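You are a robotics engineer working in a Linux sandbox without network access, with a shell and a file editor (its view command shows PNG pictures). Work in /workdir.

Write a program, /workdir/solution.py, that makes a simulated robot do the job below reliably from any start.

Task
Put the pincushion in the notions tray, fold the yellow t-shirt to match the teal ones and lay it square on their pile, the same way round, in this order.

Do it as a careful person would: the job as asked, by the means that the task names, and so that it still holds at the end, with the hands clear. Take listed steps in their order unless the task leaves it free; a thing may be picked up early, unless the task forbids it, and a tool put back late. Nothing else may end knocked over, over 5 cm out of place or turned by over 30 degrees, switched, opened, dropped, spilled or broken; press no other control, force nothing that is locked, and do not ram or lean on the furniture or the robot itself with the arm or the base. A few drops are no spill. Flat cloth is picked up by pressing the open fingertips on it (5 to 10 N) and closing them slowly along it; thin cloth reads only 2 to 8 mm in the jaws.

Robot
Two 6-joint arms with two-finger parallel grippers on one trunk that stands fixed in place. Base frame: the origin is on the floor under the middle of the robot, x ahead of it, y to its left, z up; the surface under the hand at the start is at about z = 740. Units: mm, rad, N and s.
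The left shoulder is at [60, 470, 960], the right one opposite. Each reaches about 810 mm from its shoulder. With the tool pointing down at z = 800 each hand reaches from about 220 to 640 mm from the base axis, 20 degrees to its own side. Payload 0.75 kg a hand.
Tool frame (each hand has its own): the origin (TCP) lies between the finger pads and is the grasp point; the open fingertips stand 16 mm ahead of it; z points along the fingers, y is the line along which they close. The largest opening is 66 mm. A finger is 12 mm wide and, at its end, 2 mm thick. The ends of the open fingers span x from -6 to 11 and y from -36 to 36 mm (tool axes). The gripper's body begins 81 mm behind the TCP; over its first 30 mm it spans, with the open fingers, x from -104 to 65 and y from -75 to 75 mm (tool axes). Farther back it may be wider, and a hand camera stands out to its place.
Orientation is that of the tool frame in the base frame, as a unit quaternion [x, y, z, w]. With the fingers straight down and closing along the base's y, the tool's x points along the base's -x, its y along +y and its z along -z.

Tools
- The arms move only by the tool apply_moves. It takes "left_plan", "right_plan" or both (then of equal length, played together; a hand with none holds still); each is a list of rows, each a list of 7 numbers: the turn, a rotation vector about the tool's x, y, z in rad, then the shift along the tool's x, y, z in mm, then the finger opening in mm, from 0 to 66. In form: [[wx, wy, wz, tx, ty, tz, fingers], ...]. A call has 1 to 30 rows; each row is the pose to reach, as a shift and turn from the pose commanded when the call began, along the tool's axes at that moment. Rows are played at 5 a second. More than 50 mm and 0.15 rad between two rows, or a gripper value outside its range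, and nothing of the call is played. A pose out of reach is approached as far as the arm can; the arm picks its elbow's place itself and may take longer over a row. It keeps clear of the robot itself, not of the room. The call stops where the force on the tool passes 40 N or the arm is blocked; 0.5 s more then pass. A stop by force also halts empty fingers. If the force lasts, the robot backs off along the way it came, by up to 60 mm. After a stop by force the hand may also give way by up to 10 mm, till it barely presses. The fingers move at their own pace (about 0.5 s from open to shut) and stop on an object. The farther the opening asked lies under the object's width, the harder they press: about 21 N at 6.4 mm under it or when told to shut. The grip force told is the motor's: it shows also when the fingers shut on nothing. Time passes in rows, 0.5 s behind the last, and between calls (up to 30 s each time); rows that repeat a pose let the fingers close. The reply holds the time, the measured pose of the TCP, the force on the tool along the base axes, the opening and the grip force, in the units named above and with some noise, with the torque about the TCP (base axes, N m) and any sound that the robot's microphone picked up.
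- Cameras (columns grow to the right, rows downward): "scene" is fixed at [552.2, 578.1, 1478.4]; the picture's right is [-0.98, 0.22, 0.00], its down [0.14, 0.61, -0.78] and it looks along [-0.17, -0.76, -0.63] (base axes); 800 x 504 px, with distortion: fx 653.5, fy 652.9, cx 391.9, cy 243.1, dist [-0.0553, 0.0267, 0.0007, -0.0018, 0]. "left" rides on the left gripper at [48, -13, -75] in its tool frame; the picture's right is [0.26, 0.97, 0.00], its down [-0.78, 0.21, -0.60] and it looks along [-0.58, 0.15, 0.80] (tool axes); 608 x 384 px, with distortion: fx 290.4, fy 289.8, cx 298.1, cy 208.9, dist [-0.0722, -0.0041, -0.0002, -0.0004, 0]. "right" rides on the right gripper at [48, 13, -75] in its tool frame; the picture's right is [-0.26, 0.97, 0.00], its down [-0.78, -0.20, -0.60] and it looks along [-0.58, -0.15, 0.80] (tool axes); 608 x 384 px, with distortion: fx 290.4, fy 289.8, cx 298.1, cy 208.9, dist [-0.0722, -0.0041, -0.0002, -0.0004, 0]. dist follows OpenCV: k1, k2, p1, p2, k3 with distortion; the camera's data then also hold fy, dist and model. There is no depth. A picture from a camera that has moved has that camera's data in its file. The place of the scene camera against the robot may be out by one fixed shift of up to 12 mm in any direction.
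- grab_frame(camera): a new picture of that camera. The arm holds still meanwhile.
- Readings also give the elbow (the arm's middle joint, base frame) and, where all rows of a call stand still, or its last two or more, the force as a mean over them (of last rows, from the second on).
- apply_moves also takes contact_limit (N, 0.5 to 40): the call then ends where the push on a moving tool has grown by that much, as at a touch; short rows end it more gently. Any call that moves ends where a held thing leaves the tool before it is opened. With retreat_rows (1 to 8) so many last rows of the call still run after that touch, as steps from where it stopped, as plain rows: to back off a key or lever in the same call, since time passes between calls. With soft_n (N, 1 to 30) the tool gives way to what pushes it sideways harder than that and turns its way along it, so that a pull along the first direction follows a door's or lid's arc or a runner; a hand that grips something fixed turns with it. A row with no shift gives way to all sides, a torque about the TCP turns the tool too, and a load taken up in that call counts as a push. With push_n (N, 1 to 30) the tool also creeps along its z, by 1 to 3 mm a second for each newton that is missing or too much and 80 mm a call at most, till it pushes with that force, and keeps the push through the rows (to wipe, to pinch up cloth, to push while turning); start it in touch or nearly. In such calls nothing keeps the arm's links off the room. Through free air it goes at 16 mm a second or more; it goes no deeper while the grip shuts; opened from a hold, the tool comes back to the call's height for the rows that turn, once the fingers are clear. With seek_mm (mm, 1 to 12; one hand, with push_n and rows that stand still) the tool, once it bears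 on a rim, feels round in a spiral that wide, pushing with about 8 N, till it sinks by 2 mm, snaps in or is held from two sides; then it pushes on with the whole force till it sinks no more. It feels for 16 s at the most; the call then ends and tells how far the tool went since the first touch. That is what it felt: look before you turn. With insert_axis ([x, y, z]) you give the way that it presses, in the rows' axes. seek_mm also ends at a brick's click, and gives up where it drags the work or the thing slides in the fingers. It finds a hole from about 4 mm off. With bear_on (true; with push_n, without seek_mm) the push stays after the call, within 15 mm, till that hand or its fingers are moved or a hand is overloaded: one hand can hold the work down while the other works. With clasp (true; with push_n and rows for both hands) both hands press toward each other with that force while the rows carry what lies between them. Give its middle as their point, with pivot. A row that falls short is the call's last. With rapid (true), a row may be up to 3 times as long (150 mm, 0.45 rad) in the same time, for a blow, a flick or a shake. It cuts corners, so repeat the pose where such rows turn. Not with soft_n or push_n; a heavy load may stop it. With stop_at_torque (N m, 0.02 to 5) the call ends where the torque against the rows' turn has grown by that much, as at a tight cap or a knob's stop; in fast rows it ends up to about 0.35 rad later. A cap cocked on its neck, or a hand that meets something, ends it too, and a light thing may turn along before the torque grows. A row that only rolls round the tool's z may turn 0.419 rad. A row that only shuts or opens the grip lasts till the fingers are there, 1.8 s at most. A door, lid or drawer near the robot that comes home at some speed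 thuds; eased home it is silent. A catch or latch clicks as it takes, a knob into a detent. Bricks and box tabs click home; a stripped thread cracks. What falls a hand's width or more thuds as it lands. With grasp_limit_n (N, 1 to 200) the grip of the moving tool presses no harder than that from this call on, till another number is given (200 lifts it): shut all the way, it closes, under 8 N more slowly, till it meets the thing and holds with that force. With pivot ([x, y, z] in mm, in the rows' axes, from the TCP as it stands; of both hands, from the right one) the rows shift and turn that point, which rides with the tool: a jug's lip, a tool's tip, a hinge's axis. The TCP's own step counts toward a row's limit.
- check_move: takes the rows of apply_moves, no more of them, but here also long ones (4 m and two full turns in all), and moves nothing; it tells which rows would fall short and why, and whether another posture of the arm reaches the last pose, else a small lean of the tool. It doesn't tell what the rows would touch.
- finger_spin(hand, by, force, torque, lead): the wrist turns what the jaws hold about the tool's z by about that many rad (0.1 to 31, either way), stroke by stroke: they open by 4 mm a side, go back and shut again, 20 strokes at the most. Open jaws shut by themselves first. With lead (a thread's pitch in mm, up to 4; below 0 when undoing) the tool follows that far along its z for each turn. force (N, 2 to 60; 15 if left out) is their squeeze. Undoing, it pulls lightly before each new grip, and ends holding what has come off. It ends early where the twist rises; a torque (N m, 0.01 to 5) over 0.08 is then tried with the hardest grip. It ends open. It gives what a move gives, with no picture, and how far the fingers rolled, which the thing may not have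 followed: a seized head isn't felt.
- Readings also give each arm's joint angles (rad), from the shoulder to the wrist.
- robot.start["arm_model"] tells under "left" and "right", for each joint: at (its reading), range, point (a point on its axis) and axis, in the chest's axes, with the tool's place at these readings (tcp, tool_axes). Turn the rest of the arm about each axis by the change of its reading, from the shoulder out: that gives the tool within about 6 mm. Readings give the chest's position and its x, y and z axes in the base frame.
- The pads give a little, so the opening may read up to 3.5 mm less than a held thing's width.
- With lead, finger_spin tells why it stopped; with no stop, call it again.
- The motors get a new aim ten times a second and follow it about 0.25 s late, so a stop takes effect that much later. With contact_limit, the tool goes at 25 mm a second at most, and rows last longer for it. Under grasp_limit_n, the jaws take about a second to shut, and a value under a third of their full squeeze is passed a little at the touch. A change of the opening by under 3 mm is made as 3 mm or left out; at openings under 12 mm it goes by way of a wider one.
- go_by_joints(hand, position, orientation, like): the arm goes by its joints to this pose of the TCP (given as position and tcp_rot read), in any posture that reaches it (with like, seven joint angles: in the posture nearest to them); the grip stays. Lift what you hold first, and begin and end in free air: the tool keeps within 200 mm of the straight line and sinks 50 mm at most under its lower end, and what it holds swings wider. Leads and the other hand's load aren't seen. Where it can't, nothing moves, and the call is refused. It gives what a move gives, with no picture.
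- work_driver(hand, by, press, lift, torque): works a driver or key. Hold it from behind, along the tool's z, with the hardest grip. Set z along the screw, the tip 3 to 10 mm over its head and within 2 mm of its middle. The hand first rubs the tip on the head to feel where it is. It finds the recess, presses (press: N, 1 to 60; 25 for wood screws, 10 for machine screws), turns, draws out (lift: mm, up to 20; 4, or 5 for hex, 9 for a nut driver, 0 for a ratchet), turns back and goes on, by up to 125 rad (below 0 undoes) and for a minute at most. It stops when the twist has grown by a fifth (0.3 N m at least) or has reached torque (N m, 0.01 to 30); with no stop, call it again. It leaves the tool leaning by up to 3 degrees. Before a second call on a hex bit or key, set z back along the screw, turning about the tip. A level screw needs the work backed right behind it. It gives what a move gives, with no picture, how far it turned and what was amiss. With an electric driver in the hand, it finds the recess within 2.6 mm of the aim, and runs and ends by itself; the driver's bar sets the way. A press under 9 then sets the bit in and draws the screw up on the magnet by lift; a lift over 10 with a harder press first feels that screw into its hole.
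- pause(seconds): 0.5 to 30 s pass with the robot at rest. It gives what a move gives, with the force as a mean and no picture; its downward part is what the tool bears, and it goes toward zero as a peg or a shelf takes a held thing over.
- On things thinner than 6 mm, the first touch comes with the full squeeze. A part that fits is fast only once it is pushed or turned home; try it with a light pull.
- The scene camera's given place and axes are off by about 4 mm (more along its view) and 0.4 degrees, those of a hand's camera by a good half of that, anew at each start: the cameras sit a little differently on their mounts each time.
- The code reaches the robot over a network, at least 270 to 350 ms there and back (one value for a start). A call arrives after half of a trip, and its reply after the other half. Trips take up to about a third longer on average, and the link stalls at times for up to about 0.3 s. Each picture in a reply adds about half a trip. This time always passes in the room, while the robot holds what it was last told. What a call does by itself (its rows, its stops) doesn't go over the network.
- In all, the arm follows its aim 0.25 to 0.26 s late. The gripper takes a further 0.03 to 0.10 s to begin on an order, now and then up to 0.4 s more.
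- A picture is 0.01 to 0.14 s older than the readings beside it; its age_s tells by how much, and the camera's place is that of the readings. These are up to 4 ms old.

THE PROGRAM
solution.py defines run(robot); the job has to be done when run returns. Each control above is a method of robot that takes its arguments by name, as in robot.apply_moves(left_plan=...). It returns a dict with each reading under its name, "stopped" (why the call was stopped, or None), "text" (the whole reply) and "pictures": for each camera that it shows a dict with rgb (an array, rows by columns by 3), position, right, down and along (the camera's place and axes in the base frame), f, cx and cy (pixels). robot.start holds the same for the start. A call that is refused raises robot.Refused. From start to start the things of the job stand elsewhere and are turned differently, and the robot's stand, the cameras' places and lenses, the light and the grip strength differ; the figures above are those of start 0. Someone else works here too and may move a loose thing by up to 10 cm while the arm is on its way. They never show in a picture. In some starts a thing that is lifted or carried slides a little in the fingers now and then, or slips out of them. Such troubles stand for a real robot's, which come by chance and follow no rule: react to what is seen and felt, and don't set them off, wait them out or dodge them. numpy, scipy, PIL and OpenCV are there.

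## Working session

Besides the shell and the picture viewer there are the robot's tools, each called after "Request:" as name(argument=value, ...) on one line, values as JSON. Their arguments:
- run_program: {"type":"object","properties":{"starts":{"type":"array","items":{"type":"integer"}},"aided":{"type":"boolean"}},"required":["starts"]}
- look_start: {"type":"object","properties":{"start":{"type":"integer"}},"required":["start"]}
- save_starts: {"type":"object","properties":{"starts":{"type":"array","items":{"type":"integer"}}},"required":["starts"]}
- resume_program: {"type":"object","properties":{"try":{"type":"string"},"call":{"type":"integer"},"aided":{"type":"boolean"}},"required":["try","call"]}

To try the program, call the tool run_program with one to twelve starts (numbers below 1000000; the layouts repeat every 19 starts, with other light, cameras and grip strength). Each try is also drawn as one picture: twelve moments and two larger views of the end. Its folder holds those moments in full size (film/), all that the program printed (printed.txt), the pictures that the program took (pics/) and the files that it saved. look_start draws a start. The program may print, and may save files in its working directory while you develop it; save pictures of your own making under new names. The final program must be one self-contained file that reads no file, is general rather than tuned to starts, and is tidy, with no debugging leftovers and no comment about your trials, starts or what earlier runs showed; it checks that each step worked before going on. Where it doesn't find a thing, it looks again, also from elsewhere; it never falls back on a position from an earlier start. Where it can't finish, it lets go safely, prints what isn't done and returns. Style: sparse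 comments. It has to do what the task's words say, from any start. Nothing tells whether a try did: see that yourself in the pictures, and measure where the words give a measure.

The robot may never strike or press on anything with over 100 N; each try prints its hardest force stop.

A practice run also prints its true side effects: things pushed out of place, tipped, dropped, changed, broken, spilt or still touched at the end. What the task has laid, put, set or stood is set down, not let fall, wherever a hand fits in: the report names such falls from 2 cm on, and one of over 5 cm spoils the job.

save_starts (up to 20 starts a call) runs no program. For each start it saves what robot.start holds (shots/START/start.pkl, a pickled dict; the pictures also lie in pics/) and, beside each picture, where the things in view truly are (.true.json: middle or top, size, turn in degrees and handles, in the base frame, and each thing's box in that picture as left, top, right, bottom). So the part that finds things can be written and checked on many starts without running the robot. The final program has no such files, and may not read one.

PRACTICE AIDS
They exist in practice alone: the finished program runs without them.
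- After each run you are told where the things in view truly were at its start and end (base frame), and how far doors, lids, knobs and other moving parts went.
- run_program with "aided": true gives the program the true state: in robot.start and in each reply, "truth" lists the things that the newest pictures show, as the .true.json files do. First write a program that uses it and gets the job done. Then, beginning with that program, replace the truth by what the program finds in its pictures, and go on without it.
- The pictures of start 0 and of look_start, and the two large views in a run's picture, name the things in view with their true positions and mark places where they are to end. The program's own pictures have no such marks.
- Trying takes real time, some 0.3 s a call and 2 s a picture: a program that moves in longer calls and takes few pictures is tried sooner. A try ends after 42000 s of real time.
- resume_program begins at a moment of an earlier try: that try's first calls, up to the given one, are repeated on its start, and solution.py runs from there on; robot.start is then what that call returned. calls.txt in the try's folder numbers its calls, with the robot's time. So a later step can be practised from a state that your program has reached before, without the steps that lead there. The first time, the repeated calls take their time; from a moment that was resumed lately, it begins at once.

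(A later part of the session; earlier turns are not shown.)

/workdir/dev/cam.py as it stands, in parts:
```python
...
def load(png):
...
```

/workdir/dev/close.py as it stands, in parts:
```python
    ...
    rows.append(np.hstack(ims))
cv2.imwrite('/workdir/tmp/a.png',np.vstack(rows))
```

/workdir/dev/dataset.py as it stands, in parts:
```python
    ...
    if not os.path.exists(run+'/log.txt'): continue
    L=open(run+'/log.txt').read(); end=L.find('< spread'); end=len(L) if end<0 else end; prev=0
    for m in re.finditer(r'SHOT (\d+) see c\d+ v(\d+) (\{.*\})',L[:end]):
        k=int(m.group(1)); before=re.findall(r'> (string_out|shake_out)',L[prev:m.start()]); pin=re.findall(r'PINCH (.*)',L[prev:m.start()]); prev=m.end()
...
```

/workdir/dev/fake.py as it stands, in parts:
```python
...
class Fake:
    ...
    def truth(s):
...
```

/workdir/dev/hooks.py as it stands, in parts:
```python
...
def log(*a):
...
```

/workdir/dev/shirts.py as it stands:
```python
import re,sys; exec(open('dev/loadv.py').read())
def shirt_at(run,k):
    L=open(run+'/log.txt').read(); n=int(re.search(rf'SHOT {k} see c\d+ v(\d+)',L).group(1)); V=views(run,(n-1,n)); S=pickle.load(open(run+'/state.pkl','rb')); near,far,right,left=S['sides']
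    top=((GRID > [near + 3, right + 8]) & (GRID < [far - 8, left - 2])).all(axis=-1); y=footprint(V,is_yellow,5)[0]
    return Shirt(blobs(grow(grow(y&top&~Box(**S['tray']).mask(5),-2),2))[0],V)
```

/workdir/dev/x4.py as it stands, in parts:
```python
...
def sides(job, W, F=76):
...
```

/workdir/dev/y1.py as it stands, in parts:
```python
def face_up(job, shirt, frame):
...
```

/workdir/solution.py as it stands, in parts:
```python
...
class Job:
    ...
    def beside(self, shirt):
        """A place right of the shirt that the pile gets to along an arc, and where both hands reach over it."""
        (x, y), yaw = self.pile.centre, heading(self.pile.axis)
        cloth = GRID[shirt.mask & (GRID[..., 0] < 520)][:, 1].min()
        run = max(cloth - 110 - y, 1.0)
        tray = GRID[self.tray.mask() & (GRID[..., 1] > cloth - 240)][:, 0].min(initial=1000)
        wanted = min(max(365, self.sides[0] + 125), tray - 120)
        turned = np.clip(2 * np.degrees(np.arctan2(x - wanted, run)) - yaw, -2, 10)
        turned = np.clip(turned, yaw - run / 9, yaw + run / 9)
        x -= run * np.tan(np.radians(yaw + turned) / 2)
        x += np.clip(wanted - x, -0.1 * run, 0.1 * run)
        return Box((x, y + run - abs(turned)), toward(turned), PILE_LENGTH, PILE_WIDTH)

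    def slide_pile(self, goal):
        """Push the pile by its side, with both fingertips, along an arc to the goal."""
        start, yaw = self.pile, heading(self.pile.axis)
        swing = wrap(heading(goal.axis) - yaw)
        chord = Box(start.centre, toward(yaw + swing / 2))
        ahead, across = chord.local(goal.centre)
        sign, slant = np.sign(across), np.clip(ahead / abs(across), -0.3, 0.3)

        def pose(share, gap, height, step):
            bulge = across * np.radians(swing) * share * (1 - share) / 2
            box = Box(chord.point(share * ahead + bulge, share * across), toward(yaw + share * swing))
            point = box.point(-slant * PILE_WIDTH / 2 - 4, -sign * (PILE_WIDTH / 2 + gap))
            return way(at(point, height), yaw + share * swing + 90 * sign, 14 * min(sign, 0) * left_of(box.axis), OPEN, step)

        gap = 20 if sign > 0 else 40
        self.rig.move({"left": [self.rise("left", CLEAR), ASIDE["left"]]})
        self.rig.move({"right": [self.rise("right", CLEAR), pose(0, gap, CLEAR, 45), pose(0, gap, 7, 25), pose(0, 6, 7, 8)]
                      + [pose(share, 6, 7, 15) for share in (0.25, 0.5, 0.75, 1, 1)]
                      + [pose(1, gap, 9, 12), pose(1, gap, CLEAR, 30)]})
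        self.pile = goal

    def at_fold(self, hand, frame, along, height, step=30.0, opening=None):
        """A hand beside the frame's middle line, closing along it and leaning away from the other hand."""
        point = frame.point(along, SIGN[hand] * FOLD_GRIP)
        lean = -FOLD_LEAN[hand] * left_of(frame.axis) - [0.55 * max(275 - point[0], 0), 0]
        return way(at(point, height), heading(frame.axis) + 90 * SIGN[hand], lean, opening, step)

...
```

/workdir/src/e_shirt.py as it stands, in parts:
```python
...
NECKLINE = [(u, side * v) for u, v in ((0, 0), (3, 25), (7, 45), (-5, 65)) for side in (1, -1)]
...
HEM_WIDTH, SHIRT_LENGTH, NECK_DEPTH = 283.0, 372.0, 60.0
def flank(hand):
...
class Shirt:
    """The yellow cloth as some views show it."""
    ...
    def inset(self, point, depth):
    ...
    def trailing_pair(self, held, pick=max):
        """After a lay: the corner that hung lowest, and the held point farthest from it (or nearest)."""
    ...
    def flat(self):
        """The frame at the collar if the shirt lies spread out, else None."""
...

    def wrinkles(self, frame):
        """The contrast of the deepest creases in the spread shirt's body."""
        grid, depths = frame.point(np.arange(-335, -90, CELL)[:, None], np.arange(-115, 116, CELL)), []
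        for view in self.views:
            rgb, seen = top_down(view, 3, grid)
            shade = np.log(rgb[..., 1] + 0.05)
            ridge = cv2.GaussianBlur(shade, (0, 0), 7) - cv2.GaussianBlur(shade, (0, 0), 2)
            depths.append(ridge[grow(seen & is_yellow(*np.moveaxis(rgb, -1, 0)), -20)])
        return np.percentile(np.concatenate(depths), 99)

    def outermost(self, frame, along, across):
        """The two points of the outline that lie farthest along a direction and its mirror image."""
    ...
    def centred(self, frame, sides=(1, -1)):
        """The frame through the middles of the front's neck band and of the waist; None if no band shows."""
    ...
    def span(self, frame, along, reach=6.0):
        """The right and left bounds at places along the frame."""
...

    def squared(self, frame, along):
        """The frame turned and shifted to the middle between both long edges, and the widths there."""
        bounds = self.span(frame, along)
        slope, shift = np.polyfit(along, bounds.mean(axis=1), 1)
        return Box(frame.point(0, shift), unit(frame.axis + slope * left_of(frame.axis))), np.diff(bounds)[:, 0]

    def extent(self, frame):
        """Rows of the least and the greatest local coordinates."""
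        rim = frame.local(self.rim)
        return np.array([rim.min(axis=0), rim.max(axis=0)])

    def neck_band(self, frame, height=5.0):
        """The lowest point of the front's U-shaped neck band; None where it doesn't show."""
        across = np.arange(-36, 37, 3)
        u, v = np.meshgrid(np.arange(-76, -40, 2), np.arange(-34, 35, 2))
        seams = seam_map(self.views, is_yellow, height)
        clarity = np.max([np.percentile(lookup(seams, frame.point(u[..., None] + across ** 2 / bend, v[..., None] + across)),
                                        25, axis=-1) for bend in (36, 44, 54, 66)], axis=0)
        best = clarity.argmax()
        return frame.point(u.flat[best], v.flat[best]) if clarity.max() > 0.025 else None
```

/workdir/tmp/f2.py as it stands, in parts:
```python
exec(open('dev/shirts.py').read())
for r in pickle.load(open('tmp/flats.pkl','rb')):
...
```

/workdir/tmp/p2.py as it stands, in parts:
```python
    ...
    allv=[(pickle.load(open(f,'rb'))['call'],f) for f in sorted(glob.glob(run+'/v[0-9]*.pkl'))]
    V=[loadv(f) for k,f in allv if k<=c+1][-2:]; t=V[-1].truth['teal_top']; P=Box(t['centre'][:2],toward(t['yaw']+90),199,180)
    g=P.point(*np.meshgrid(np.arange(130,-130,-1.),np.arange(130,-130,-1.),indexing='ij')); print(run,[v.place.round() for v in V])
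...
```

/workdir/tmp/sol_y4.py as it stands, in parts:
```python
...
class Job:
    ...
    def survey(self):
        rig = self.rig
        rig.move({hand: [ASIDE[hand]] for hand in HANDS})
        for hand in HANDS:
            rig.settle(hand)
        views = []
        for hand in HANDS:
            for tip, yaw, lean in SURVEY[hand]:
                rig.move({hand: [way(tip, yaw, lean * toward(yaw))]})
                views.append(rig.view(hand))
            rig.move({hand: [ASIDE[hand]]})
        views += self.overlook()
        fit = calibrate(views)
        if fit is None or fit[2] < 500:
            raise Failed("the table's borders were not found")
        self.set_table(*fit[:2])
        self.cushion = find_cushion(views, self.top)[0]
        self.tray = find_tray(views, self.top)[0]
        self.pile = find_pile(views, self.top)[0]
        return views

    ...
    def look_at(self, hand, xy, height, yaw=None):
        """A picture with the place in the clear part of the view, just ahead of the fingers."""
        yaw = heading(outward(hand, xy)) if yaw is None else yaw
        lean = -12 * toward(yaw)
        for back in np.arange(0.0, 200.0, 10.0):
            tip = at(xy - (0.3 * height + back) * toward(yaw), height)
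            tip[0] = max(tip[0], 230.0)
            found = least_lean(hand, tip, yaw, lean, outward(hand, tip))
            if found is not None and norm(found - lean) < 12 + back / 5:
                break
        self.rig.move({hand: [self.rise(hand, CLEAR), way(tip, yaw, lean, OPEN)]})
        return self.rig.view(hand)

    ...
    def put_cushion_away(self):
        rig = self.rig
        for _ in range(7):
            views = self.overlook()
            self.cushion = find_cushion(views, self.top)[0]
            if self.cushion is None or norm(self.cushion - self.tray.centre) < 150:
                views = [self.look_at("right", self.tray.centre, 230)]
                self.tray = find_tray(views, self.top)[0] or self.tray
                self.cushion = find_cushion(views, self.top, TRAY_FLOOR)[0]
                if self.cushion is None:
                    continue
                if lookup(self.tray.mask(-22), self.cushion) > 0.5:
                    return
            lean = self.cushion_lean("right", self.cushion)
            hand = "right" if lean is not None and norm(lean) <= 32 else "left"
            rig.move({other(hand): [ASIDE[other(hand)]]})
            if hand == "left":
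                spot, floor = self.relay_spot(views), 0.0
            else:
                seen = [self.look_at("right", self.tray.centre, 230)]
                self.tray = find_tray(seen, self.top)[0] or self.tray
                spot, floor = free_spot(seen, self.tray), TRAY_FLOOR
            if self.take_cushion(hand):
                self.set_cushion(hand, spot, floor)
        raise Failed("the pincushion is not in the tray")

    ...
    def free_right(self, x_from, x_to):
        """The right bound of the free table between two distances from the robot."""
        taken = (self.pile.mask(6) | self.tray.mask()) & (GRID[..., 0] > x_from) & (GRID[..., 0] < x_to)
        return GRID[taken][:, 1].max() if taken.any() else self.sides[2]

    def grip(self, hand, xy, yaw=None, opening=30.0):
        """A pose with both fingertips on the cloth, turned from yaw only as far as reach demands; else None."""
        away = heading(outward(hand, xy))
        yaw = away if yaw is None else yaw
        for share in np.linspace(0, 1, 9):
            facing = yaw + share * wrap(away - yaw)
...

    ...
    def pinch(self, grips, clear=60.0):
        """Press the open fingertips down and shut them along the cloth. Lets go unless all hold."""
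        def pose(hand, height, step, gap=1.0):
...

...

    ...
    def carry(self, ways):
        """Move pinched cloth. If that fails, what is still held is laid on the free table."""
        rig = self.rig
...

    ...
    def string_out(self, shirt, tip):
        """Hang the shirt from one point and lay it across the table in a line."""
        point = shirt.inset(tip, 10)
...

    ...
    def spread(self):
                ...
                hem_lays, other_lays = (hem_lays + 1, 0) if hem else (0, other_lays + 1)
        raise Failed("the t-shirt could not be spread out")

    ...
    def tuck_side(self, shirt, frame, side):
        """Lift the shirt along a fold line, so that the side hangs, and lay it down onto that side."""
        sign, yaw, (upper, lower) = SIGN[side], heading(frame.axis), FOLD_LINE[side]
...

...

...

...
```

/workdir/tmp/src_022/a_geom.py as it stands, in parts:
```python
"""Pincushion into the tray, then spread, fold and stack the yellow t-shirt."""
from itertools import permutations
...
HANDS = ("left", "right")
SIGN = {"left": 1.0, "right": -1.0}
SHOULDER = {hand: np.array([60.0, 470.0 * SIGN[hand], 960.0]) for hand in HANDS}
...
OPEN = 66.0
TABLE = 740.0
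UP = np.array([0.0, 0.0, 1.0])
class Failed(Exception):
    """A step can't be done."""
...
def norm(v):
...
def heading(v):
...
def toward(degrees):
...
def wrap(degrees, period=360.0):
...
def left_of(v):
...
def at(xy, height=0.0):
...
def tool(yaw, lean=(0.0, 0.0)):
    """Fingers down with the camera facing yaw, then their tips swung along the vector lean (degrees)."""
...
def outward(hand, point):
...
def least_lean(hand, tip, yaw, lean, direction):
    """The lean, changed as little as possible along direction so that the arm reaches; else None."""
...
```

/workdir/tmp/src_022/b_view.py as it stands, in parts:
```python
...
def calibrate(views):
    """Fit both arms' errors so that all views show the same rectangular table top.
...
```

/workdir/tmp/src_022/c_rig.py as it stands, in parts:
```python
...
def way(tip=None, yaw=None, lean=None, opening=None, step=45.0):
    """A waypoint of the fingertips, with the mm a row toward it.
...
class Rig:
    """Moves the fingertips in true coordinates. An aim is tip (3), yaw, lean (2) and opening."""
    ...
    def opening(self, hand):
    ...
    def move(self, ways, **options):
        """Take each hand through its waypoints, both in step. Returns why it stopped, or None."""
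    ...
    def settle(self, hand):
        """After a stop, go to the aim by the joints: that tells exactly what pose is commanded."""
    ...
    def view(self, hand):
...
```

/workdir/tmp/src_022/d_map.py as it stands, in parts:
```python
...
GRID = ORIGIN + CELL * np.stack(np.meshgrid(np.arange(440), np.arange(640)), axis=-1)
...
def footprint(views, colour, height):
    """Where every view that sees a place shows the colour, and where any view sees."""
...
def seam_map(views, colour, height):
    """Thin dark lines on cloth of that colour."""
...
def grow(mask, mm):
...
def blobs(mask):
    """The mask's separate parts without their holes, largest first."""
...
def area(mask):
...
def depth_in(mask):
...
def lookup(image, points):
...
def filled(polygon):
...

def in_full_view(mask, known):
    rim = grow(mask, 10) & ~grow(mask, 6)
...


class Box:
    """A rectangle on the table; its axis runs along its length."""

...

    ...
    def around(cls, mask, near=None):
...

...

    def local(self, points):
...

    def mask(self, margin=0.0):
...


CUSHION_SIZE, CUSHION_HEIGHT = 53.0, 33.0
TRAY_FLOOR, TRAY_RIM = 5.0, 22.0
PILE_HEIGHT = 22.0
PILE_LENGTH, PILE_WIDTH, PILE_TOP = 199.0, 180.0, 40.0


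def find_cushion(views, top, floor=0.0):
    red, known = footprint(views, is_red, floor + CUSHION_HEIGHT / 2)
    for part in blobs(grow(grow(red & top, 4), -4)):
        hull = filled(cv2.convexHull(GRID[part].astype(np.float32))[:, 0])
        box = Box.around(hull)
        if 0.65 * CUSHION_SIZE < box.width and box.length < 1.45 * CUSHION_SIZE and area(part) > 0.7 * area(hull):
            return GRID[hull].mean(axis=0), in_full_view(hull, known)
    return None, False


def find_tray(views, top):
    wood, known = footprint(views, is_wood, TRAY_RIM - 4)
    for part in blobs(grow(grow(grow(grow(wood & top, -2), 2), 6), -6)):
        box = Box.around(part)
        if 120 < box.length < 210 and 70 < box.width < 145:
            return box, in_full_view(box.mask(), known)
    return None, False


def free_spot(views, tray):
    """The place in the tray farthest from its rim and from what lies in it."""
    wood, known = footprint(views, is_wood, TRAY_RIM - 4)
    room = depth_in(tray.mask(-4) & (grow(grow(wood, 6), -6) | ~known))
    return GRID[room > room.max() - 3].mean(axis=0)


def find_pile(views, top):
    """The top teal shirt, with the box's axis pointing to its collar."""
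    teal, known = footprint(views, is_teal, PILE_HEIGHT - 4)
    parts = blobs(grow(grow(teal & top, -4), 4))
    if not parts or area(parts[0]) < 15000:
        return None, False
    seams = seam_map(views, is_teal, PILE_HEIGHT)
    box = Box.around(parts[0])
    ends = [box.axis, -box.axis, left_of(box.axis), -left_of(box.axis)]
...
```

```bash
cd /workdir; python3 - <<'E'
p='src/d_map.py'; s=open(p).read()
s=s[:s.index("def in_full_view")]+s[s.index("class Box:"):]
s=s[:s.index("CUSHION_SIZE, CUSHION_HEIGHT")]+'''CUSHION_SIZE, CUSHION_HEIGHT = 53.0, 33.0
TRAY_FLOOR, TRAY_RIM = 5.0, 22.0
PILE_LENGTH, PILE_WIDTH, PILE_TOP = 199.0, 180.0, 40.0


def find_cushion(views, top, floor=0.0):
    red = footprint(views, is_red, floor + CUSHION_HEIGHT / 2)[0]
    for part in blobs(grow(grow(red & top, 4), -4)):
        hull = filled(cv2.convexHull(GRID[part].astype(np.float32))[:, 0])
        box = Box.around(hull)
        if 0.65 * CUSHION_SIZE < box.width and box.length < 1.45 * CUSHION_SIZE and area(part) > 0.7 * area(hull):
            return GRID[hull].mean(axis=0)
    return None


def find_tray(views, top):
    wood = footprint(views, is_wood, TRAY_RIM - 4)[0]
    for part in blobs(grow(grow(grow(grow(wood & top, -2), 2), 6), -6)):
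        box = Box.around(part)
        if 120 < box.length < 210 and 70 < box.width < 145:
            return box
    return None


def free_spot(views, tray):
    """The place in the tray farthest from its rim and from what lies in it."""
    wood, known = footprint(views, is_wood, TRAY_RIM - 4)
    room = depth_in(tray.mask(-4) & (grow(grow(wood, 6), -6) | ~known))
    return GRID[room > room.max() - 3].mean(axis=0) if room.max() > 10 else tray.centre


def find_pile(views, top):
    """The teal shirts, with the box's axis pointing to the collar."""
    parts = blobs(grow(grow(footprint(views, is_teal, PILE_TOP / 2 - 2)[0] & top, -4), 4))
    if not parts or area(parts[0]) < 0.5 * PILE_LENGTH * PILE_WIDTH:
        return None
    seams, box = seam_map(views, is_teal, PILE_TOP), Box.around(parts[0])
    collar = max((box.axis, -box.axis), key=lambda end: (seams[Box(box.centre + 58 * end, end, 50, 80).mask()] ** 2).mean())
    return Box(box.centre, collar, box.length, box.width)


'''
open(p,'w').write(s)

p='src/e_shirt.py'; s=open(p).read()
s=s[:s.index("    def squared(self")]+s[s.index("    def extent(self"):]
s=s.replace("clarity.max() > 0.025 else None","clarity.max() > 0.033 else None\n")
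s=s.replace('''    def wrinkles(self''','''    def full_length(self, frame):
        return np.ptp(self.extent(frame)[:, 0]) > SHIRT_LENGTH - 8

    def roughness(self, frame):
        """The worst of the spread shirt's faults, each as a share of what a good fold bears."""
        left, right = frame.local(np.array(self.outermost(frame, -1, 1)))
        narrowest = np.diff(self.span(frame, np.arange(-340, -190, 20))).min()
        return max(self.wrinkles(frame) / 0.035, (HEM_WIDTH - narrowest) / 16, abs(left[0] - right[0]) / 14,
                   abs(heading(frame.axis)) / 6)

    def wrinkles(self''')
s=s.rstrip('\n')+'''


def find_shirt(views, top):
    parts = blobs(grow(grow(footprint(views, is_yellow, 5)[0] & top, -2), 2))
    return Shirt(parts[0], views) if parts and area(parts[0]) > 8000 else None


'''
open(p,'w').write(s)
E
cat > src/f_job.py <<'E'
# ---------------------------------------------------------------- the job

# Fingertip place, yaw and lean toward that yaw, for pictures of the table's borders.
SURVEY = {
    "left": [((290, 190, 1065), 0, -20), ((440, 150, 985), 10, 20), ((360, 170, 1095), -70, 5),
             ((330, 60, 950), -115, -15), ((290, -10, 965), -40, 0)],
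    "right": [((320, -400, 1095), 30, -15), ((460, -330, 1135), -30, 15), ((300, -410, 985), -40, -20),
              ((330, -400, 1015), 80, -25), ((310, -120, 1055), 110, -20), ((410, -60, 965), 70, 25)],
}
OVERLOOK = {"left": way((329, 178, 1137), -3, (-18, -11), OPEN), "right": way((345, -142, 1150), -19, (-19, 21), OPEN)}
ASIDE = {hand: way((260, 260 * SIGN[hand], 1100), -30 * SIGN[hand], None, OPEN) for hand in HANDS}
CLEAR = 135.0
LAYS, FOLDS = 28, 4

# Each side's fold line, from the middle, at the shoulder and at the hem. The side that is
# tucked first slackens at the shoulder when the shirt is lifted, so it is folded closer there.
FOLD_LINE = {"right": (68.0, 88.0), "left": (85.0, 76.0)}
SHOULDER_GRIP, TOP_HALF = -55.0, 198.0
FOLD_GRIP, FOLD_LEAN = 54.0, {"left": 30.0, "right": -18.0}
# Steps inward from a fold line, and heights.
SIDE_PATH = {"right": [(40, 90), (125, 180), (146, 148), (55, 55), (10, 18), (-22, 11)],
             "left": [(40, 80), (120, 158), (135, 135), (55, 55), (12, 18), (-18, 11)]}
# Places along the pile, heights and mm a row.
PILE_PATH = [(120, 260, 30), (120, 260, 30), (120, 255, 30), (105, 222, 20), (15, 150, 20), (-55, 85, 20), (-85, 58, 12)]


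def other(hand):
    return HANDS[hand == "left"]


class Job:
    def __init__(self, robot):
        self.rig = Rig(robot)
        self.sides = self.top = self.tray = self.pile = None
        self.grip_height, self.misses = 0.0, 0

    # ------------------------------------------------------------ looking

    def survey(self):
        """Calibrate the arms on the table's borders, and find the tray and the pile."""
        rig, views = self.rig, []
        rig.move({hand: [ASIDE[hand]] for hand in HANDS})
        for hand in HANDS:
            rig.settle(hand)
        for swing in (0, 15, -15):
            for hand in HANDS:
                for tip, yaw, lean in SURVEY[hand]:
                    rig.move({hand: [way(tip, yaw + swing * SIGN[hand], lean * toward(yaw))]})
                    views.append(rig.view(hand))
                rig.move({hand: [ASIDE[hand]]})
            views += self.overlook()
            fit = calibrate(views)
            if fit is not None and fit[2] > 500:
                break
        else:
            raise Failed("the table's borders were not found")
        rig.error, self.sides = fit[:2]
        near, far, right, left = self.sides
        rig.shelf = np.array([near + 270, left])
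        self.top = ((GRID > [near + 3, right + 8]) & (GRID < [far - 8, left - 2])).all(axis=-1)
        self.tray = self.search("the notions tray", find_tray, views)
        self.pile = self.search("the teal pile", find_pile, views)

    def rise(self, hand, height):
        aim = self.rig.aim[hand]
        return way((*aim[:2], max(aim[2], TABLE + height)), lean=aim[4:6])

    def withdraw(self, *hands):
        self.rig.move({hand: [self.rise(hand, CLEAR), ASIDE[hand]] for hand in hands})

    def overlook(self):
        self.rig.move({hand: [self.rise(hand, 70), OVERLOOK[hand]] for hand in HANDS})
        for hand in HANDS:
            self.rig.settle(hand)
        return [self.rig.view(hand) for hand in HANDS]

    def look_at(self, hand, xy, height, yaw=None):
        """A picture with the place in the clear part of the view, just ahead of the fingers."""
        yaw = heading(outward(hand, xy)) if yaw is None else yaw
        lean = -12 * toward(yaw)
        for back in np.arange(0.0, 200.0, 10.0):
            tip = at(xy - (0.3 * height + back) * toward(yaw), height)
            tip[0] = max(tip[0], 230.0)
            found = least_lean(hand, tip, yaw, lean, outward(hand, tip))
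            if found is not None and norm(found - lean) < 12 + back / 5:
                break
        self.rig.move({hand: [self.rise(hand, CLEAR), way(tip, yaw, lean, OPEN)]})
        self.rig.settle(hand)
        return self.rig.view(hand)

    def search(self, name, find, views, among=True):
        """Find a thing in the views or, failing that, in closer ones of the whole table."""
        found = find(views, self.top & among)
        if found is None:
            near, far, right, left = self.sides
            views = []
            self.withdraw(*HANDS)
            for hand, places in (("left", [left - 180]), ("right", [left - 480, right + 220])):
                views += [self.look_at(hand, np.array([x, y]), 320) for y in places for x in (near + 170, far - 220)]
                self.withdraw(hand)
            found = find(views, self.top & among)
        if found is None:
            raise Failed(f"{name} was not found")
        return found

    def see_shirt(self):
        return self.search("the yellow t-shirt", find_shirt, self.overlook(), ~self.tray.mask(5))

    def see_pile(self):
        self.withdraw("left")
        for height, yaws in ((300, (0, 50)), (330, (-20, 25)), (360, (10, 70))):
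            views = [self.look_at("right", self.pile.centre, height, yaw) for yaw in yaws]
            self.pile = self.search("the teal pile", find_pile, views)
            if abs(self.pile.length - PILE_LENGTH) < 12 and abs(self.pile.width - PILE_WIDTH) < 12:
                break
        return self.pile

    def see_stack(self):
        """The outline of the shirt on the pile, whatever the height of its parts; None if it isn't there."""
        self.withdraw("left")
        views = [self.look_at("right", self.pile.point(along, across), 330, yaw)
                 for along, across, yaw in ((20, 110, -20), (70, 40, 20), (0, -20, 60))]
        hull = np.any([footprint(views, is_yellow, height)[0] for height in range(28, 77, 8)], axis=0)
        parts = blobs(grow(grow(hull & self.top & self.pile.mask(150) & ~self.tray.mask(), -4), 2))
        return Shirt(parts[0], views) if parts else None

    # ------------------------------------------------------------ pincushion

    def cushion_lean(self, hand, xy):
        out = outward(hand, xy)
        return least_lean(hand, at(xy, 4), heading(out), np.zeros(2), out)

    def take_cushion(self, hand, xy, floor):
        rig = self.rig
        for _ in range(4):
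            lean, yaw = self.cushion_lean(hand, xy), heading(outward(hand, xy))
            if lean is None:
                return False
            along = tool(yaw, lean)[:, 2]
            grip = at(xy, floor + CUSHION_HEIGHT / 2) + 11 * along
            over = grip - 75 * along
            rig.move({hand: [self.rise(hand, CLEAR), way(at(over, CLEAR), yaw, lean, OPEN), way(over, yaw, lean)]})
            seen = find_cushion([rig.view(hand)], self.top, floor)
            if seen is None:
                return False
            shift, xy = seen - xy, seen
            if norm(shift) < 12:
                break
        else:
            return False
        grip[:2] += shift
        stop = rig.move({hand: [way(grip - 40 * along, yaw, lean, step=20), way(grip, yaw, lean, step=8), way(opening=30)]})
        self.grip_height = rig.tip(hand)[2] - TABLE - floor
        if not stop and 38 < rig.opening(hand) < 60 and self.grip_height < CUSHION_HEIGHT / 2:
            return True
        rig.move({hand: [way(opening=OPEN), self.rise(hand, CLEAR)]})
        return False

    def set_cushion(self, hand, xy, floor):
        """Carry the pincushion there, and open only once it is down."""
        rig, out = self.rig, outward(hand, xy)
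        goal = at(xy, floor + self.grip_height - 1)
        lean = least_lean(hand, goal, heading(out), min(norm(rig.aim[hand][4:6]), 20) * out, out)
        if lean is None:
            raise Failed("the pincushion's place is out of reach")
        goal += 11 * tool(heading(out), lean)[:, 2] * [1, 1, 0]
        for _ in range(3):
            over = [self.rise(hand, CLEAR), way(at(goal, CLEAR), heading(out), lean), way(goal + 35 * UP, lean=lean)]
            if not rig.move({hand: over}):
                off = np.clip(rig.tip(hand) - rig.aim[hand][:3], -8, 8)
                rig.move({hand: [way(goal - off, lean=lean, step=7)]})
            if rig.opening(hand) < 38:
                return
            if norm(rig.tip(hand) - goal) < 18:
                self.release([hand], 64)
                return
        raise Failed("the pincushion could not be set down")

    def relay_spot(self, views):
        """A free place that both hands reach."""
        taken = footprint(views, is_yellow, 10)[0] | self.pile.mask() | self.tray.mask()
        free = grow(self.top, -35) & ~grow(taken & self.top, 62) & (GRID[..., 0] > 285)
        strain = np.maximum(norm(GRID - SHOULDER["right"][:2]), norm(GRID - SHOULDER["left"][:2]) - 20)
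        return GRID[free][np.argmin(strain[free])]

    def see_tray(self):
        self.withdraw("left")
        views = [self.look_at("right", self.tray.centre, 230)]
        self.tray = self.search("the notions tray", find_tray, views)
        return views

    def put_cushion_away(self):
        for _ in range(8):
            views = self.see_tray()
            spot, xy = free_spot(views, self.tray), find_cushion(views, self.tray.mask(30), TRAY_FLOOR)
            if xy is not None and lookup(self.tray.mask(-22), xy) > 0.5:
                return
            views = self.overlook()
            xy = self.search("the pincushion", find_cushion, views)
            hand, floor = "right", TRAY_FLOOR
            lean, relay = self.cushion_lean(hand, xy), self.relay_spot(views)
            if lean is None or norm(lean) > 32 and norm(relay - xy) > 25:
                hand, spot, floor = "left", relay, 0.0
            self.withdraw(other(hand))
            if self.take_cushion(hand, xy, self.floor(xy)):
                self.set_cushion(hand, spot, floor)
        raise Failed("the pincushion is not in the tray")

    # ------------------------------------------------------------ handling cloth

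    def floor(self, xy):
        """The height of what stands under a place."""
        return PILE_TOP if self.pile and lookup(self.pile.mask(), xy[:2]) > 0.5 else 0.0

    def free_right(self, x_from, x_to):
        """The right bound of the free table between two distances from the robot."""
        taken = (self.pile.mask(6) | self.tray.mask()) & (GRID[..., 0] > x_from) & (GRID[..., 0] < x_to)
        return GRID[taken][:, 1].max(initial=self.sides[2])

    def hold_point(self, shirt, corner):
        """A place near the corner where the fingertips meet cloth and no edge; deeper in after a miss."""
        room = grow(self.top, -8) & ~self.tray.mask(32) & ~self.pile.mask(32) | self.pile.mask(-25)
        places = GRID[room & (shirt.depth > 6)]
        if not len(places):
            raise Failed("the t-shirt has no place to take hold of")
        return places[np.argmin(norm(places - shirt.inset(corner, 11 + 5 * min(self.misses, 4))))]

    def grip(self, hand, xy, yaw=None, opening=30.0):
        """A pose with both fingertips on the cloth, turned from yaw only as far as reach demands; else None."""
        tip, away = at(xy, self.floor(xy)), heading(outward(hand, xy))
        yaw = away if yaw is None else yaw
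        for share in np.linspace(0, 1, 9):
            facing = yaw + share * wrap(away - yaw)
            lean = least_lean(hand, tip, facing, np.zeros(2), toward(facing))
            if lean is not None and norm(lean) < 24 + 24 * share:
                return way(tip, facing, lean, opening)
        return None

    def holding(self, hand):
        return self.rig.aim[hand][6] < 1 and 0.8 < self.rig.opening(hand) < 25

    def pinch(self, grips, clear=60.0):
        """Press the open fingertips down and shut them along the cloth. Lets go unless all hold."""
        def pose(hand, height, step, gap=1.0):
            grip = grips[hand]
            tilt = abs(tool(grip[3], grip[4:6])[2, 1]) * gap * grip[6] / 2
            shift = np.append(0.5 * min(height, 0) * outward(hand, grip), height + tilt)
            return way(grip[:3] + shift, grip[3], grip[4:6], gap * grip[6], step)

        if any(grip is None for grip in grips.values()):
            return False
        press = 10 + 3 * (self.misses % 4)
        over = {hand: [self.rise(hand, clear), pose(hand, clear, 45), pose(hand, 22, 20)] for hand in grips}
        shut = {hand: [pose(hand, -press, 5)] + [pose(hand, 0.4 * k - press, 5, gap)
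                                                 for k, gap in enumerate((1, 0.8, 0.6, 0.4, 0, 0, 0))]
                for hand in grips}
        held = not self.rig.move(over) and not self.rig.move(shut) and all(map(self.holding, grips))
        self.misses = 0 if held else self.misses + 1
        if not held:
            self.release(grips)
        return held

    def release(self, hands, opening=34.0):
        aims = self.rig.aim
        self.rig.move({hand: [way(aims[hand][:3] + lift * UP, lean=aims[hand][4:6], opening=opening, step=20)
                              for lift in (1, 2, 4, 50)] for hand in hands})

    def carry(self, ways):
        """Move pinched cloth. If that fails, what is still held is laid on the free table."""
        rig = self.rig
        if not rig.move(ways) and all(map(self.holding, ways)):
            return True
        hands = [hand for hand in ways if self.holding(hand)]
        if len(hands) < len(ways):
            self.release([hand for hand in ways if hand not in hands])
            self.withdraw(*(hand for hand in ways if hand not in hands))
        if hands:
            middle = np.mean([rig.aim[hand][:2] for hand in hands], axis=0)
            shift = np.clip(middle, [320, 30], [480, 110]) - middle
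            spots = {hand: rig.aim[hand][:2] + shift for hand in hands}
            rig.move({hand: [self.rise(hand, CLEAR), way((*spots[hand], max(rig.aim[hand][2], TABLE + CLEAR))),
                             way(at(spots[hand], 25 + self.floor(spots[hand])))] for hand in hands})
            self.release(hands)
        return False

    # ------------------------------------------------------------ spreading the shirt

    def string_out(self, shirt, margin=50.0):
        """Hang the shirt from one point and lay it across the table in a line."""
        tip = shirt.ends()[self.misses % 2] if self.misses > 1 else shirt.tip()
        for point in (self.hold_point(shirt, tip), self.hold_point(shirt, GRID[shirt.mask].mean(axis=0))):
            hand = next((hand for hand in HANDS if self.grip(hand, point) is not None), None)
            if hand:
                break
        else:
            raise Failed("the t-shirt is out of reach")
        self.withdraw(other(hand))
        if self.pinch({hand: self.grip(hand, point)}, CLEAR):
            x = max(self.sides[0] + 130, 370)
            right, left = max(self.free_right(0, x + 120) + margin, -190), min(self.sides[3] - 50, 290)
            start, end = (left, right) if hand == "left" else (right + 40, 190)
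            if self.carry({hand: [self.rise(hand, 160), way(at((x + 20, start), 530)), way(at((x, end), 28))]}):
                self.release([hand])

    def pair_grips(self, shirt, corners, hem):
        """Grips for both hands at two corners, each for the hand that is nearer; else None."""
        points = min(permutations([self.hold_point(shirt, corner) for corner in corners]),
                     key=lambda pair: max(norm(point - SHOULDER[hand][:2]) for hand, point in zip(HANDS, pair)))
        grips = {hand: self.grip(hand, point, -15 * SIGN[hand] if hem else None) for hand, point in zip(HANDS, points)}
        apart = points[0] - points[1]
        return grips if norm(apart) > 150 and apart[1] > -70 and all(g is not None for g in grips.values()) else None

    def shake_out(self, grips, hem):
        """Hang the pinched shirt taut and lay it down, from the hem toward the robot, else away from it.

        Returns where it was let go, or None."""
        apart = norm(grips["left"][:2] - grips["right"][:2])
        gap = min(apart + 45, HEM_WIDTH - 12) if hem else min(apart + 20, 430)
        start, end, high, touch = (700, max(self.sides[0] + 20, 262), 400, 400) if hem else (290, 590, 380, 325)
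        x, y = (grips["left"][0] + grips["right"][0]) / 2, np.clip(self.free_right(430, 640) + 215, 30, 50)

        def pose(hand, x, width, height):
            return way(at((x, y + SIGN[hand] * width / 2), height), -20 * SIGN[hand])

        lift = {hand: [self.rise(hand, 40), pose(hand, x, min(apart, gap) - 20, 200),
                       pose(hand, (x + start) / 2, gap, high + 20), pose(hand, start, gap, high)] for hand in HANDS}
        lay = {hand: [pose(hand, start, gap, touch), pose(hand, end + 0.06 * (start - end), gap - 3, 28),
                      pose(hand, end, gap - 8, 13)] for hand in HANDS}
        if not self.carry(lift) or not self.carry(lay):
            return None
        held = [self.rig.tip(hand)[:2] for hand in HANDS]
        self.release(HANDS)
        return held

    @staticmethod
    def next_lay(shirt, frame, lays, held):
        """The kind of lay that brings the shirt on, and the two corners to hold for it (None: start afresh)."""
        last = lays[-1] if lays else None
        hem = shirt.outermost(frame, -1, 1) if frame else shirt.hem(bool(held))
        if last == "side":
            return "hem", hem or shirt.outermost(Box((0, 0), toward(90)), -1, 1)
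        if frame and frame.axis[0] > 0.8 and shirt.full_length(frame) and shirt.neck_band(frame) is None:
            # Face down: a lay by its left side turns it over.
            return "side", (hem[0], shirt.outermost(frame, 1, 1)[0])
        if hem and last == "hem" and max(hem[0][0], hem[1][0]) < 340:
            return "sleeves", shirt.outermost(Box((0, 0), toward(0)), 0.3, 1)
        if hem:
            return "hem", hem
        ends = held and shirt.trailing_pair(held, min if lays[-3:] == ["ends"] * 3 else max) or shirt.ends()
        return "ends", ends if norm(ends[0] - ends[1]) > 270 and lays[-5:] != ["ends"] * 5 else None

    def spread(self):
        """Lay the shirt flat, face up, with its collar away from the robot. Returns it and its frame."""
        lays, held, bearable = [], None, 1.0
        for _ in range(LAYS):
            shirt = self.see_shirt()
            frame = shirt.flat()
            front = frame and shirt.full_length(frame) and shirt.centred(frame)
            if front and lays[-1:] == ["hem"]:
                if shirt.roughness(front) < bearable:
                    return shirt, front
                bearable = min(bearable + 0.2, 1.8)
            kind, corners = self.next_lay(shirt, frame, lays, held)
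            grips = corners is not None and len(lays) < 12 and self.misses < 3 and self.pair_grips(shirt, corners, kind == "hem")
            if not grips:
                self.string_out(shirt)
                lays, held = [], None
            elif self.pinch(grips, 80):
                held = self.shake_out(grips, kind == "hem")
                lays.append(kind if held else "lost")
        raise Failed("the t-shirt could not be spread out")

    # ------------------------------------------------------------ folding

    def tuck_side(self, shirt, frame, side):
        """Lift the shirt along a fold line, so that the side hangs, and lay it down onto that side."""
        sign, yaw, (upper, lower) = SIGN[side], heading(frame.axis), FOLD_LINE[side]
        hem = max(shirt.extent(frame)[0, 0] + 22, (283 - frame.point(0, sign * lower)[0]) / frame.axis[0])
        places = {side: (SHOULDER_GRIP, upper), other(side): (hem, lower)}
        grips = {hand: self.grip(hand, frame.point(u, sign * v), yaw, 28) for hand, (u, v) in places.items()}

        def pose(hand, inward, height):
            u, v = places[hand]
            if hand != side:
                inward, height = max(0.88 * inward, -8), 0.88 * height + 1.5
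            return way(at(frame.point(u + (3 if hand == side else -3), sign * (v - inward)), height), step=30)

        if not any(self.pinch(grips) for _ in range(3)):
            return False
        if not self.carry({hand: [self.rise(hand, 12)] + [pose(hand, *step) for step in SIDE_PATH[side]] for hand in HANDS}):
            return False
        self.release(HANDS, 30)
        return True

    def fold_sides(self, shirt, frame):
        """Tuck both sides under. Returns the strip and its frame, or None if it hasn't come out even."""
        if not self.tuck_side(shirt, frame, "right"):
            return None
        shirt = self.see_shirt()
        frame, miss = shirt.fit(NECKLINE + flank("left"), frame)
        frame = shirt.centred(frame, [1])
        if miss > 12 or not frame or not shirt.tucked(frame, [0]) or not self.tuck_side(shirt, frame, "left"):
            return None
        shirt = self.see_shirt()
        frame = shirt.centred(frame)
        if frame and shirt.tucked(frame, [0, 1]) and shirt.full_length(frame) and abs(heading(frame.axis)) < 12:
            return shirt, frame
        return None

    # ------------------------------------------------------------ onto the pile

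    def beside(self, shirt):
        """A place right of the shirt that the pile gets to along an arc, and where both hands reach over it."""
        (x, y), yaw = self.pile.centre, heading(self.pile.axis)
        cloth = GRID[shirt.mask & (GRID[..., 0] < 520)][:, 1].min()
        run = max(cloth - 110 - y, 1.0)
        tray = GRID[self.tray.mask() & (GRID[..., 1] > cloth - 240)][:, 0].min(initial=1000)
        wanted = min(max(365, self.sides[0] + 125), tray - 120)
        turned = np.clip(2 * np.degrees(np.arctan2(x - wanted, run)) - yaw, -2, 10)
        turned = np.clip(turned, yaw - run / 9, yaw + run / 9)
        x -= run * np.tan(np.radians(yaw + turned) / 2)
        x += np.clip(wanted - x, -0.1 * run, 0.1 * run)
        return Box((x, y + run - abs(turned)), toward(turned), PILE_LENGTH, PILE_WIDTH)

    def slide_pile(self, goal):
        """Push the pile by its side, with both fingertips, along an arc to the goal."""
        rig, start, yaw = self.rig, self.pile, heading(self.pile.axis)
        swing = wrap(heading(goal.axis) - yaw)
        chord = Box(start.centre, toward(yaw + swing / 2))
        ahead, across = chord.local(goal.centre)
        sign, slant = np.sign(across), np.clip(ahead / abs(across), -0.3, 0.3)

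        def place(share):
            bulge = across * np.radians(swing) * share * (1 - share) / 2
            return Box(chord.point(share * ahead + bulge, share * across), toward(yaw + share * swing), PILE_LENGTH, PILE_WIDTH)

        def pose(share, gap, height, step):
            box = place(share)
            point = box.point(-slant * PILE_WIDTH / 2 - 4, -sign * (PILE_WIDTH / 2 + gap))
            return way(at(point, height), heading(box.axis) + 90 * sign, 14 * min(sign, 0) * left_of(box.axis), OPEN, step)

        gap = 20 if sign > 0 else 40
        self.withdraw("left")
        stop = rig.move({"right": [self.rise("right", CLEAR), pose(0, gap, CLEAR, 45), pose(0, gap, 7, 25)]})
        if not stop and rig.tip("right")[2] < TABLE + 15:
            rig.move({"right": [pose(0, 6, 7, 8)] + [pose(share, 6, 7, 15) for share in (0.25, 0.5, 0.75, 1, 1)]})
            share = np.clip((chord.local(rig.tip("right")[:2])[1] + sign * (PILE_WIDTH / 2 + 6)) / across, 0, 1)
            self.pile = place(share)
            rig.move({"right": [pose(share, gap, 9, 12)]})
        rig.move({"right": [self.rise("right", CLEAR)]})

    def fetch_pile(self, shirt):
        """Bring the pile beside the shirt: where it stands, only one hand reaches over it."""
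        for _ in range(3):
            goal = self.beside(shirt)
            if goal.centre[1] - self.pile.centre[1] < 20:
                return
            self.slide_pile(goal)
            self.see_pile()
        raise Failed("the pile could not be brought within reach")

    def return_pile(self, home, see):
        """Slide the pile back to where it stood; see finds it anew."""
        for _ in range(3):
            if abs(home.local(self.pile.centre)[1]) < 20:
                break
            self.slide_pile(home)
            see()
        if norm(self.pile.centre - home.centre) > 45 or abs(wrap(heading(self.pile.axis) - heading(home.axis))) > 25:
            raise Failed("the pile is not back in its place")

    def see_covered_pile(self):
        stack = self.see_stack()
        if stack is None:
            raise Failed("the t-shirt is no longer on the pile")
        self.pile = Box.around(stack.mask, near=self.pile.axis)

    def at_fold(self, hand, frame, along, height, step=30.0, opening=None):
        """A hand beside the frame's middle line, closing along it and leaning away from the other hand."""
        point = frame.point(along, SIGN[hand] * FOLD_GRIP)
        lean = -FOLD_LEAN[hand] * left_of(frame.axis) - [0.55 * max(275 - point[0], 0), 0]
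        return way(at(point, height), heading(frame.axis) + 90 * SIGN[hand], lean, opening, step)

    def lay_on_pile(self, shirt, frame):
        """Lift the strip across its middle, so that it hangs double, and lay it on the pile from the collar back."""
        along, pile = shirt.extent(frame)[1, 0] - TOP_HALF, Box(self.pile.point(2, 3), self.pile.axis)
        self.rig.move({"right": [self.rise("right", CLEAR), OVERLOOK["right"]]})
        if not any(self.pinch({hand: self.at_fold(hand, frame, along, 0, 45, 40) for hand in HANDS}) for _ in range(3)):
            return False
        lift = [(frame, along + 30, 130), (frame, along + 60, 255)] + [(pile, *step) for step in PILE_PATH]
        if not self.carry({hand: [self.rise(hand, 12)] + [self.at_fold(hand, *step) for step in lift] for hand in HANDS}):
            return False
        self.release(HANDS, 40)
        return True

    def clear_pile(self):
        """Take the shirt off the pile and well away from it."""
        for _ in range(5):
            shirt = self.see_shirt()
            if not (shirt.mask & self.pile.mask(55)).any():
                return
            self.string_out(shirt, 130)
        raise Failed("the t-shirt could not be taken off the pile for another fold")

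    def stack_shirt(self):
        for folds_left in reversed(range(FOLDS)):
            strip = self.fold_sides(*self.spread())
            if strip is None:
                continue
            home = self.see_pile()
            if abs(heading(home.axis)) > 50:
                raise Failed("the hands can't lay the t-shirt the way round that the pile lies")
            self.fetch_pile(strip[0])
            stack = self.lay_on_pile(*strip) and self.see_stack()
            fault = stack.untidiness(self.pile) if stack else np.inf
            if fault < 1 or fault < 2 and not folds_left:
                self.return_pile(home, self.see_covered_pile)
                if fault < 1.15:
                    return
            else:
                self.clear_pile()
                self.see_pile()
                self.return_pile(home, self.see_pile)
        raise Failed("the t-shirt did not come out neat")

    def let_go(self):
        """Set down what is held, and take the hands away."""
        rig = self.rig
        aims = {hand: rig.aim[hand] for hand in HANDS if rig.opening(hand) > rig.aim[hand][6] + 0.8 and rig.aim[hand][6] < 34}
        if aims:
            rig.move({hand: [way(at(aim, 10 + self.floor(aim)), lean=aim[4:6], step=15)] for hand, aim in aims.items()})
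            self.release(aims, OPEN)
        self.withdraw(*HANDS)


E
cat > src/z_run.py <<'E'
def run(robot):
    job = Job(robot)
    to_do = ["the pincushion is not in the tray", "the yellow t-shirt is not folded neatly on the pile in its place"]
    try:
        job.survey()
        job.put_cushion_away()
        to_do.pop(0)
        job.stack_shirt()
        print("Done: the pincushion is in the tray, and the yellow t-shirt is folded on the pile.")
    except (Failed, robot.Refused) as reason:
        print(f"Not done: {'; '.join(to_do)} ({reason}).")
    try:
        job.let_go()
    except (Failed, robot.Refused) as reason:
        print(f"The hands could not be taken away ({reason}).")
E
python3 - <<'E'
p='/workdir/src/e_shirt.py'; s=open(p).read()
s=s.replace('''    def extent(self''','''    def tucked(self, frame, sides):
        """Whether those long edges (0: right, 1: left) run where a folded shirt has them."""
        edges = np.abs(self.span(frame, np.arange(-340, -50, 20))[:, sides])
        return 58 < edges.min() and edges.max() < PILE_WIDTH / 2 + 14

    def untidiness(self, pile):
        """The worst of the folded shirt's faults on the pile, each as a share of what still looks neat."""
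        bounds = self.extent(pile)
        band = self.neck_band(Box(pile.point(bounds[1, 0] - 8), pile.axis), PILE_TOP + 14)
        if band is None:
            return np.inf
        overhang = bounds * [[-1], [1]] - [PILE_LENGTH / 2, PILE_WIDTH / 2]
        gaps = 1 - area(self.mask) / np.ptp(bounds, axis=0).prod()
        return max(np.abs(overhang).max() / 22, np.abs(overhang.sum(axis=0)).max() / 22, gaps / 0.16,
                   abs(pile.local(band)[1] - bounds[:, 1].mean()) / 18)

    def extent(self''')
open(p,'w').write(s)
E
```

```text
(no output)
```

```bash
cd /workdir; cat > tmp/s1.py <<'E'
exec(open('dev/shirts.py').read())
for run in sorted(glob.glob('runs/022_start*')):
    L=open(run+'/log.txt').read()
    if '< spread' not in L: continue
    k=int(re.findall(r'SHOT (\d+) see',L[:L.index('< spread')])[-1]); S=shirt_at(run,k); F=S.centred(S.flat()); print(run[5:],'rough',round(S.roughness(F),2),end=' ')
    k1=int(re.findall(r'SHOT (\d+) see',L[:L.index('NOTE side1')])[-1]); S=shirt_at(run,k1); F,miss=S.fit(NECKLINE+flank('left'),F); F1=S.centred(F,[1]); print('miss',round(miss,1),F1 and S.tucked(F1,[0]),end=' ')
    k2=int(re.findall(r'SHOT (\d+) see',L[:L.index('NOTE strip')])[-1]); S=shirt_at(run,k2); F2=S.centred(F1 or F); print(F2 and (S.tucked(F2,[0,1]),S.full_length(F2),round(heading(F2.axis),1)))
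    if F2: print('    ',S.span(F2,np.arange(-340,-40,40)).round().T.tolist())
    St=pickle.load(open(run+'/state.pkl','rb')); near,far,right,left=St['sides']; top=((GRID > [near + 3, right + 8]) & (GRID < [far - 8, left - 2])).all(axis=-1)
    for m in re.finditer(r'STACK stack v(\d+)',L):
        n=int(m.group(1)); V=views(run,(n-2,n-1,n)); t=V[-1].truth['teal_top']; P=Box(t['centre'][:2],toward(t['yaw']+90),199,180)
        hull=np.any([footprint(V,is_yellow,h)[0] for h in range(28,77,8)],axis=0); S=Shirt(blobs(grow(grow(hull&top&P.mask(150),-4),2))[0],V)
        b=S.extent(P); band=S.neck_band(Box(P.point(b[1,0]-8),P.axis),54); B=Box.around(S.mask,near=P.axis)
        print('     stack',b.ravel().round(),'gaps',round(1-area(S.mask)/np.ptp(b,axis=0).prod(),2),'band',band is not None and P.local(band),'untidy',round(S.untidiness(P),2),'box',P.local(B.centre),round(wrap(heading(B.axis)-heading(P.axis))))
E
python3 tmp/s1.py; python3 - <<'E'
import json,glob,collections
c=collections.Counter()
for f in glob.glob('/workdir/shots/*/pics/*scene*.true.json')+glob.glob('/workdir/shots/*/*scene*.true.json'):
    d=json.load(open(f))
    for t in (d if isinstance(d,list) else d.get('things',d)): c[t['name']]+=1
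print(c)
E
```

```text
022_start0 rough 0.94 miss 2.9 True (np.True_, np.True_, 3.5)
     [[-70.0, -74.0, -79.0, -81.0, -84.0, -84.0, -88.0, -90.0], [75.0, 75.0, 78.0, 82.0, 83.0, 83.0, 88.0, 90.0]]
     stack [-113. -108.  102.  102.] gaps 0.16 band [34.2  0. ] untidy 1.38 box [-7.4  1.3] -5
     stack [-113. -117.  103.   89.] gaps 0.14 band [ 32.6 -10. ] untidy 1.22 box [ -7.  -10.2] -5
022_start1 rough 0.8 miss 6.0 True (np.True_, np.True_, 3.1)
     [[-79.0, -81.0, -83.0, -85.0, -85.0, -87.0, -90.0, -88.0], [84.0, 82.0, 82.0, 81.0, 79.0, 75.0, 77.0, 77.0]]
     stack [ -92. -119.  110.   91.] gaps 0.12 band [46.  0.] untidy 1.36 box [  9. -14.] 0
     stack [ -98. -124.  109.   90.] gaps 0.15 band [44.5 -6. ] untidy 1.59 box [  5.  -20.1] 3
022_start11 rough 1.38 miss 4.7 True (np.True_, np.True_, 2.3)
     [[-63.0, -78.0, -86.0, -93.0, -95.0, -94.0, -94.0, -92.0], [82.0, 80.0, 84.0, 83.0, 85.0, 84.0, 86.0, 85.0]]
     stack [-106. -110.  110.   94.] gaps 0.16 band [ 37.5 -34. ] untidy 1.44 box [ 2.1 -5.4] -6
     stack [-106. -111.  108.   91.] gaps 0.15 band [ 34.5 -32. ] untidy 1.23 box [ 1.1 -6.3] -8
022_start13 rough 0.67 miss 4.6 True (np.True_, np.True_, 0.7)
     [[-81.0, -84.0, -84.0, -85.0, -87.0, -88.0, -90.0, -91.0], [85.0, 84.0, 84.0, 83.0, 83.0, 80.0, 84.0, 81.0]]
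     stack [-108. -115.   98.   91.] gaps 0.14 band [38.5 -2. ] untidy 1.18 box [ -5.4 -10.8] -2
     stack [-109. -118.   96.   90.] gaps 0.13 band [40.4  4. ] untidy 1.27 box [ -7.6 -14. ] -2
022_start14 rough 1.81 miss 4.9 True (np.True_, np.True_, 4.9)
     [[-73.0, -76.0, -80.0, -81.0, -83.0, -83.0, -87.0, -88.0], [74.0, 77.0, 79.0, 80.0, 79.0, 78.0, 79.0, 76.0]]
022_start2 rough 2.3 miss 5.4 True (np.True_, np.True_, 10.5)
     [[-63.0, -68.0, -72.0, -77.0, -80.0, -87.0, -93.0, -90.0], [61.0, 67.0, 72.0, 76.0, 79.0, 80.0, 90.0, 103.0]]
     stack [-114. -103.   86.  120.] gaps 0.19 band [16.4  8. ] untidy 1.97 box [-13.3   7.9] 1
     stack [-115. -105.   87.  114.] gaps 0.19 band [15.5 -6. ] untidy 1.78 box [-16.7   7. ] -5
022_start6 rough 0.77 miss 4.5 True (np.True_, np.True_, 3.5)
     [[-66.0, -75.0, -83.0, -88.0, -92.0, -96.0, -99.0, -99.0], [81.0, 80.0, 80.0, 79.0, 77.0, 76.0, 78.0, 78.0]]
     stack [-106. -116.  100.  104.] gaps 0.15 band [28.1  8. ] untidy 1.84 box [-4.1 -3. ] -3
     stack [-104. -116.  101.  104.] gaps 0.15 band [30.9 10. ] untidy 1.81 box [-3.8 -3.4] -3
022_start9 rough 1.11 miss 2.9 True None
     stack [ -96. -111.  104.   94.] gaps 0.14 band [38.  2.] untidy 1.12 box [ 3.9 -8.1] -1
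     stack [ -97. -117.  103.   92.] gaps 0.17 band [39.5 -4. ] untidy 1.29 box [  3.3 -12.7] 1
Counter({'folded teal t-shirt': 78, 'notions tray': 70, 'pincushion': 39, 'yellow t-shirt': 39, 'binding reel': 28, 'fabric bolt': 7})
```

```bash
cd /workdir; python3 - <<'E'
p='/workdir/src/e_shirt.py'; s=open(p).read()
s=s.replace('''    def neck_band(self, frame, height=5.0):''','''    def face_up(self, frame):
        return self.neck_band(frame, contrast=0.035) is not None

    def neck_band(self, frame, height=5.0, contrast=0.022):''').replace("clarity.max() > 0.033","clarity.max() > contrast").replace("gaps / 0.16","gaps / 0.17")
open(p,'w').write(s)
p='/workdir/src/f_job.py'; s=open(p).read()
s=s.replace("shirt.full_length(frame) and shirt.neck_band(frame) is None:","shirt.full_length(frame) and not shirt.face_up(frame):")
s=s.replace("front = frame and shirt.full_length(frame) and shirt.centred(frame)","front = frame and shirt.full_length(frame) and shirt.face_up(frame) and shirt.centred(frame)")
open(p,'w').write(s)
import json,glob,cv2,numpy as np
ims=[]
for f in sorted(glob.glob('/workdir/shots/*/pics/*scene*.true.json')):
    d=json.load(open(f)); im=cv2.imread(f.replace('.true.json','.png')); T=(d if isinstance(d,list) else d.get('things',d))
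    for name in ('notions tray','pincushion'):
        b=[t for t in T if t['name']==name][0]['box']; w=80 if name[0]=='n' else 40
        ims.append(cv2.resize(cv2.getRectSubPix(im,(w,60),((b[0]+b[2])/2,(b[1]+b[3])/2)),(w*3//2,90)))
while len(ims)%20: ims+= [ims[0]*0,ims[1]*0]
cv2.imwrite('/workdir/tmp/a.png',np.vstack([np.hstack(ims[i:i+20]) for i in range(0,len(ims),20)]))
E
python3 tmp/s1.py | grep -A1 start9
```

```text
022_start9 rough 1.11 miss 2.9 True (np.True_, np.True_, 1.9)
     [[-62.0, -71.0, -79.0, -86.0, -89.0, -91.0, -92.0, -91.0], [72.0, 75.0, 77.0, 76.0, 77.0, 78.0, 80.0, 77.0]]Traceback (most recent call last):
  File "<stdin>", line 16, in <module>
KeyError: 'box'
```

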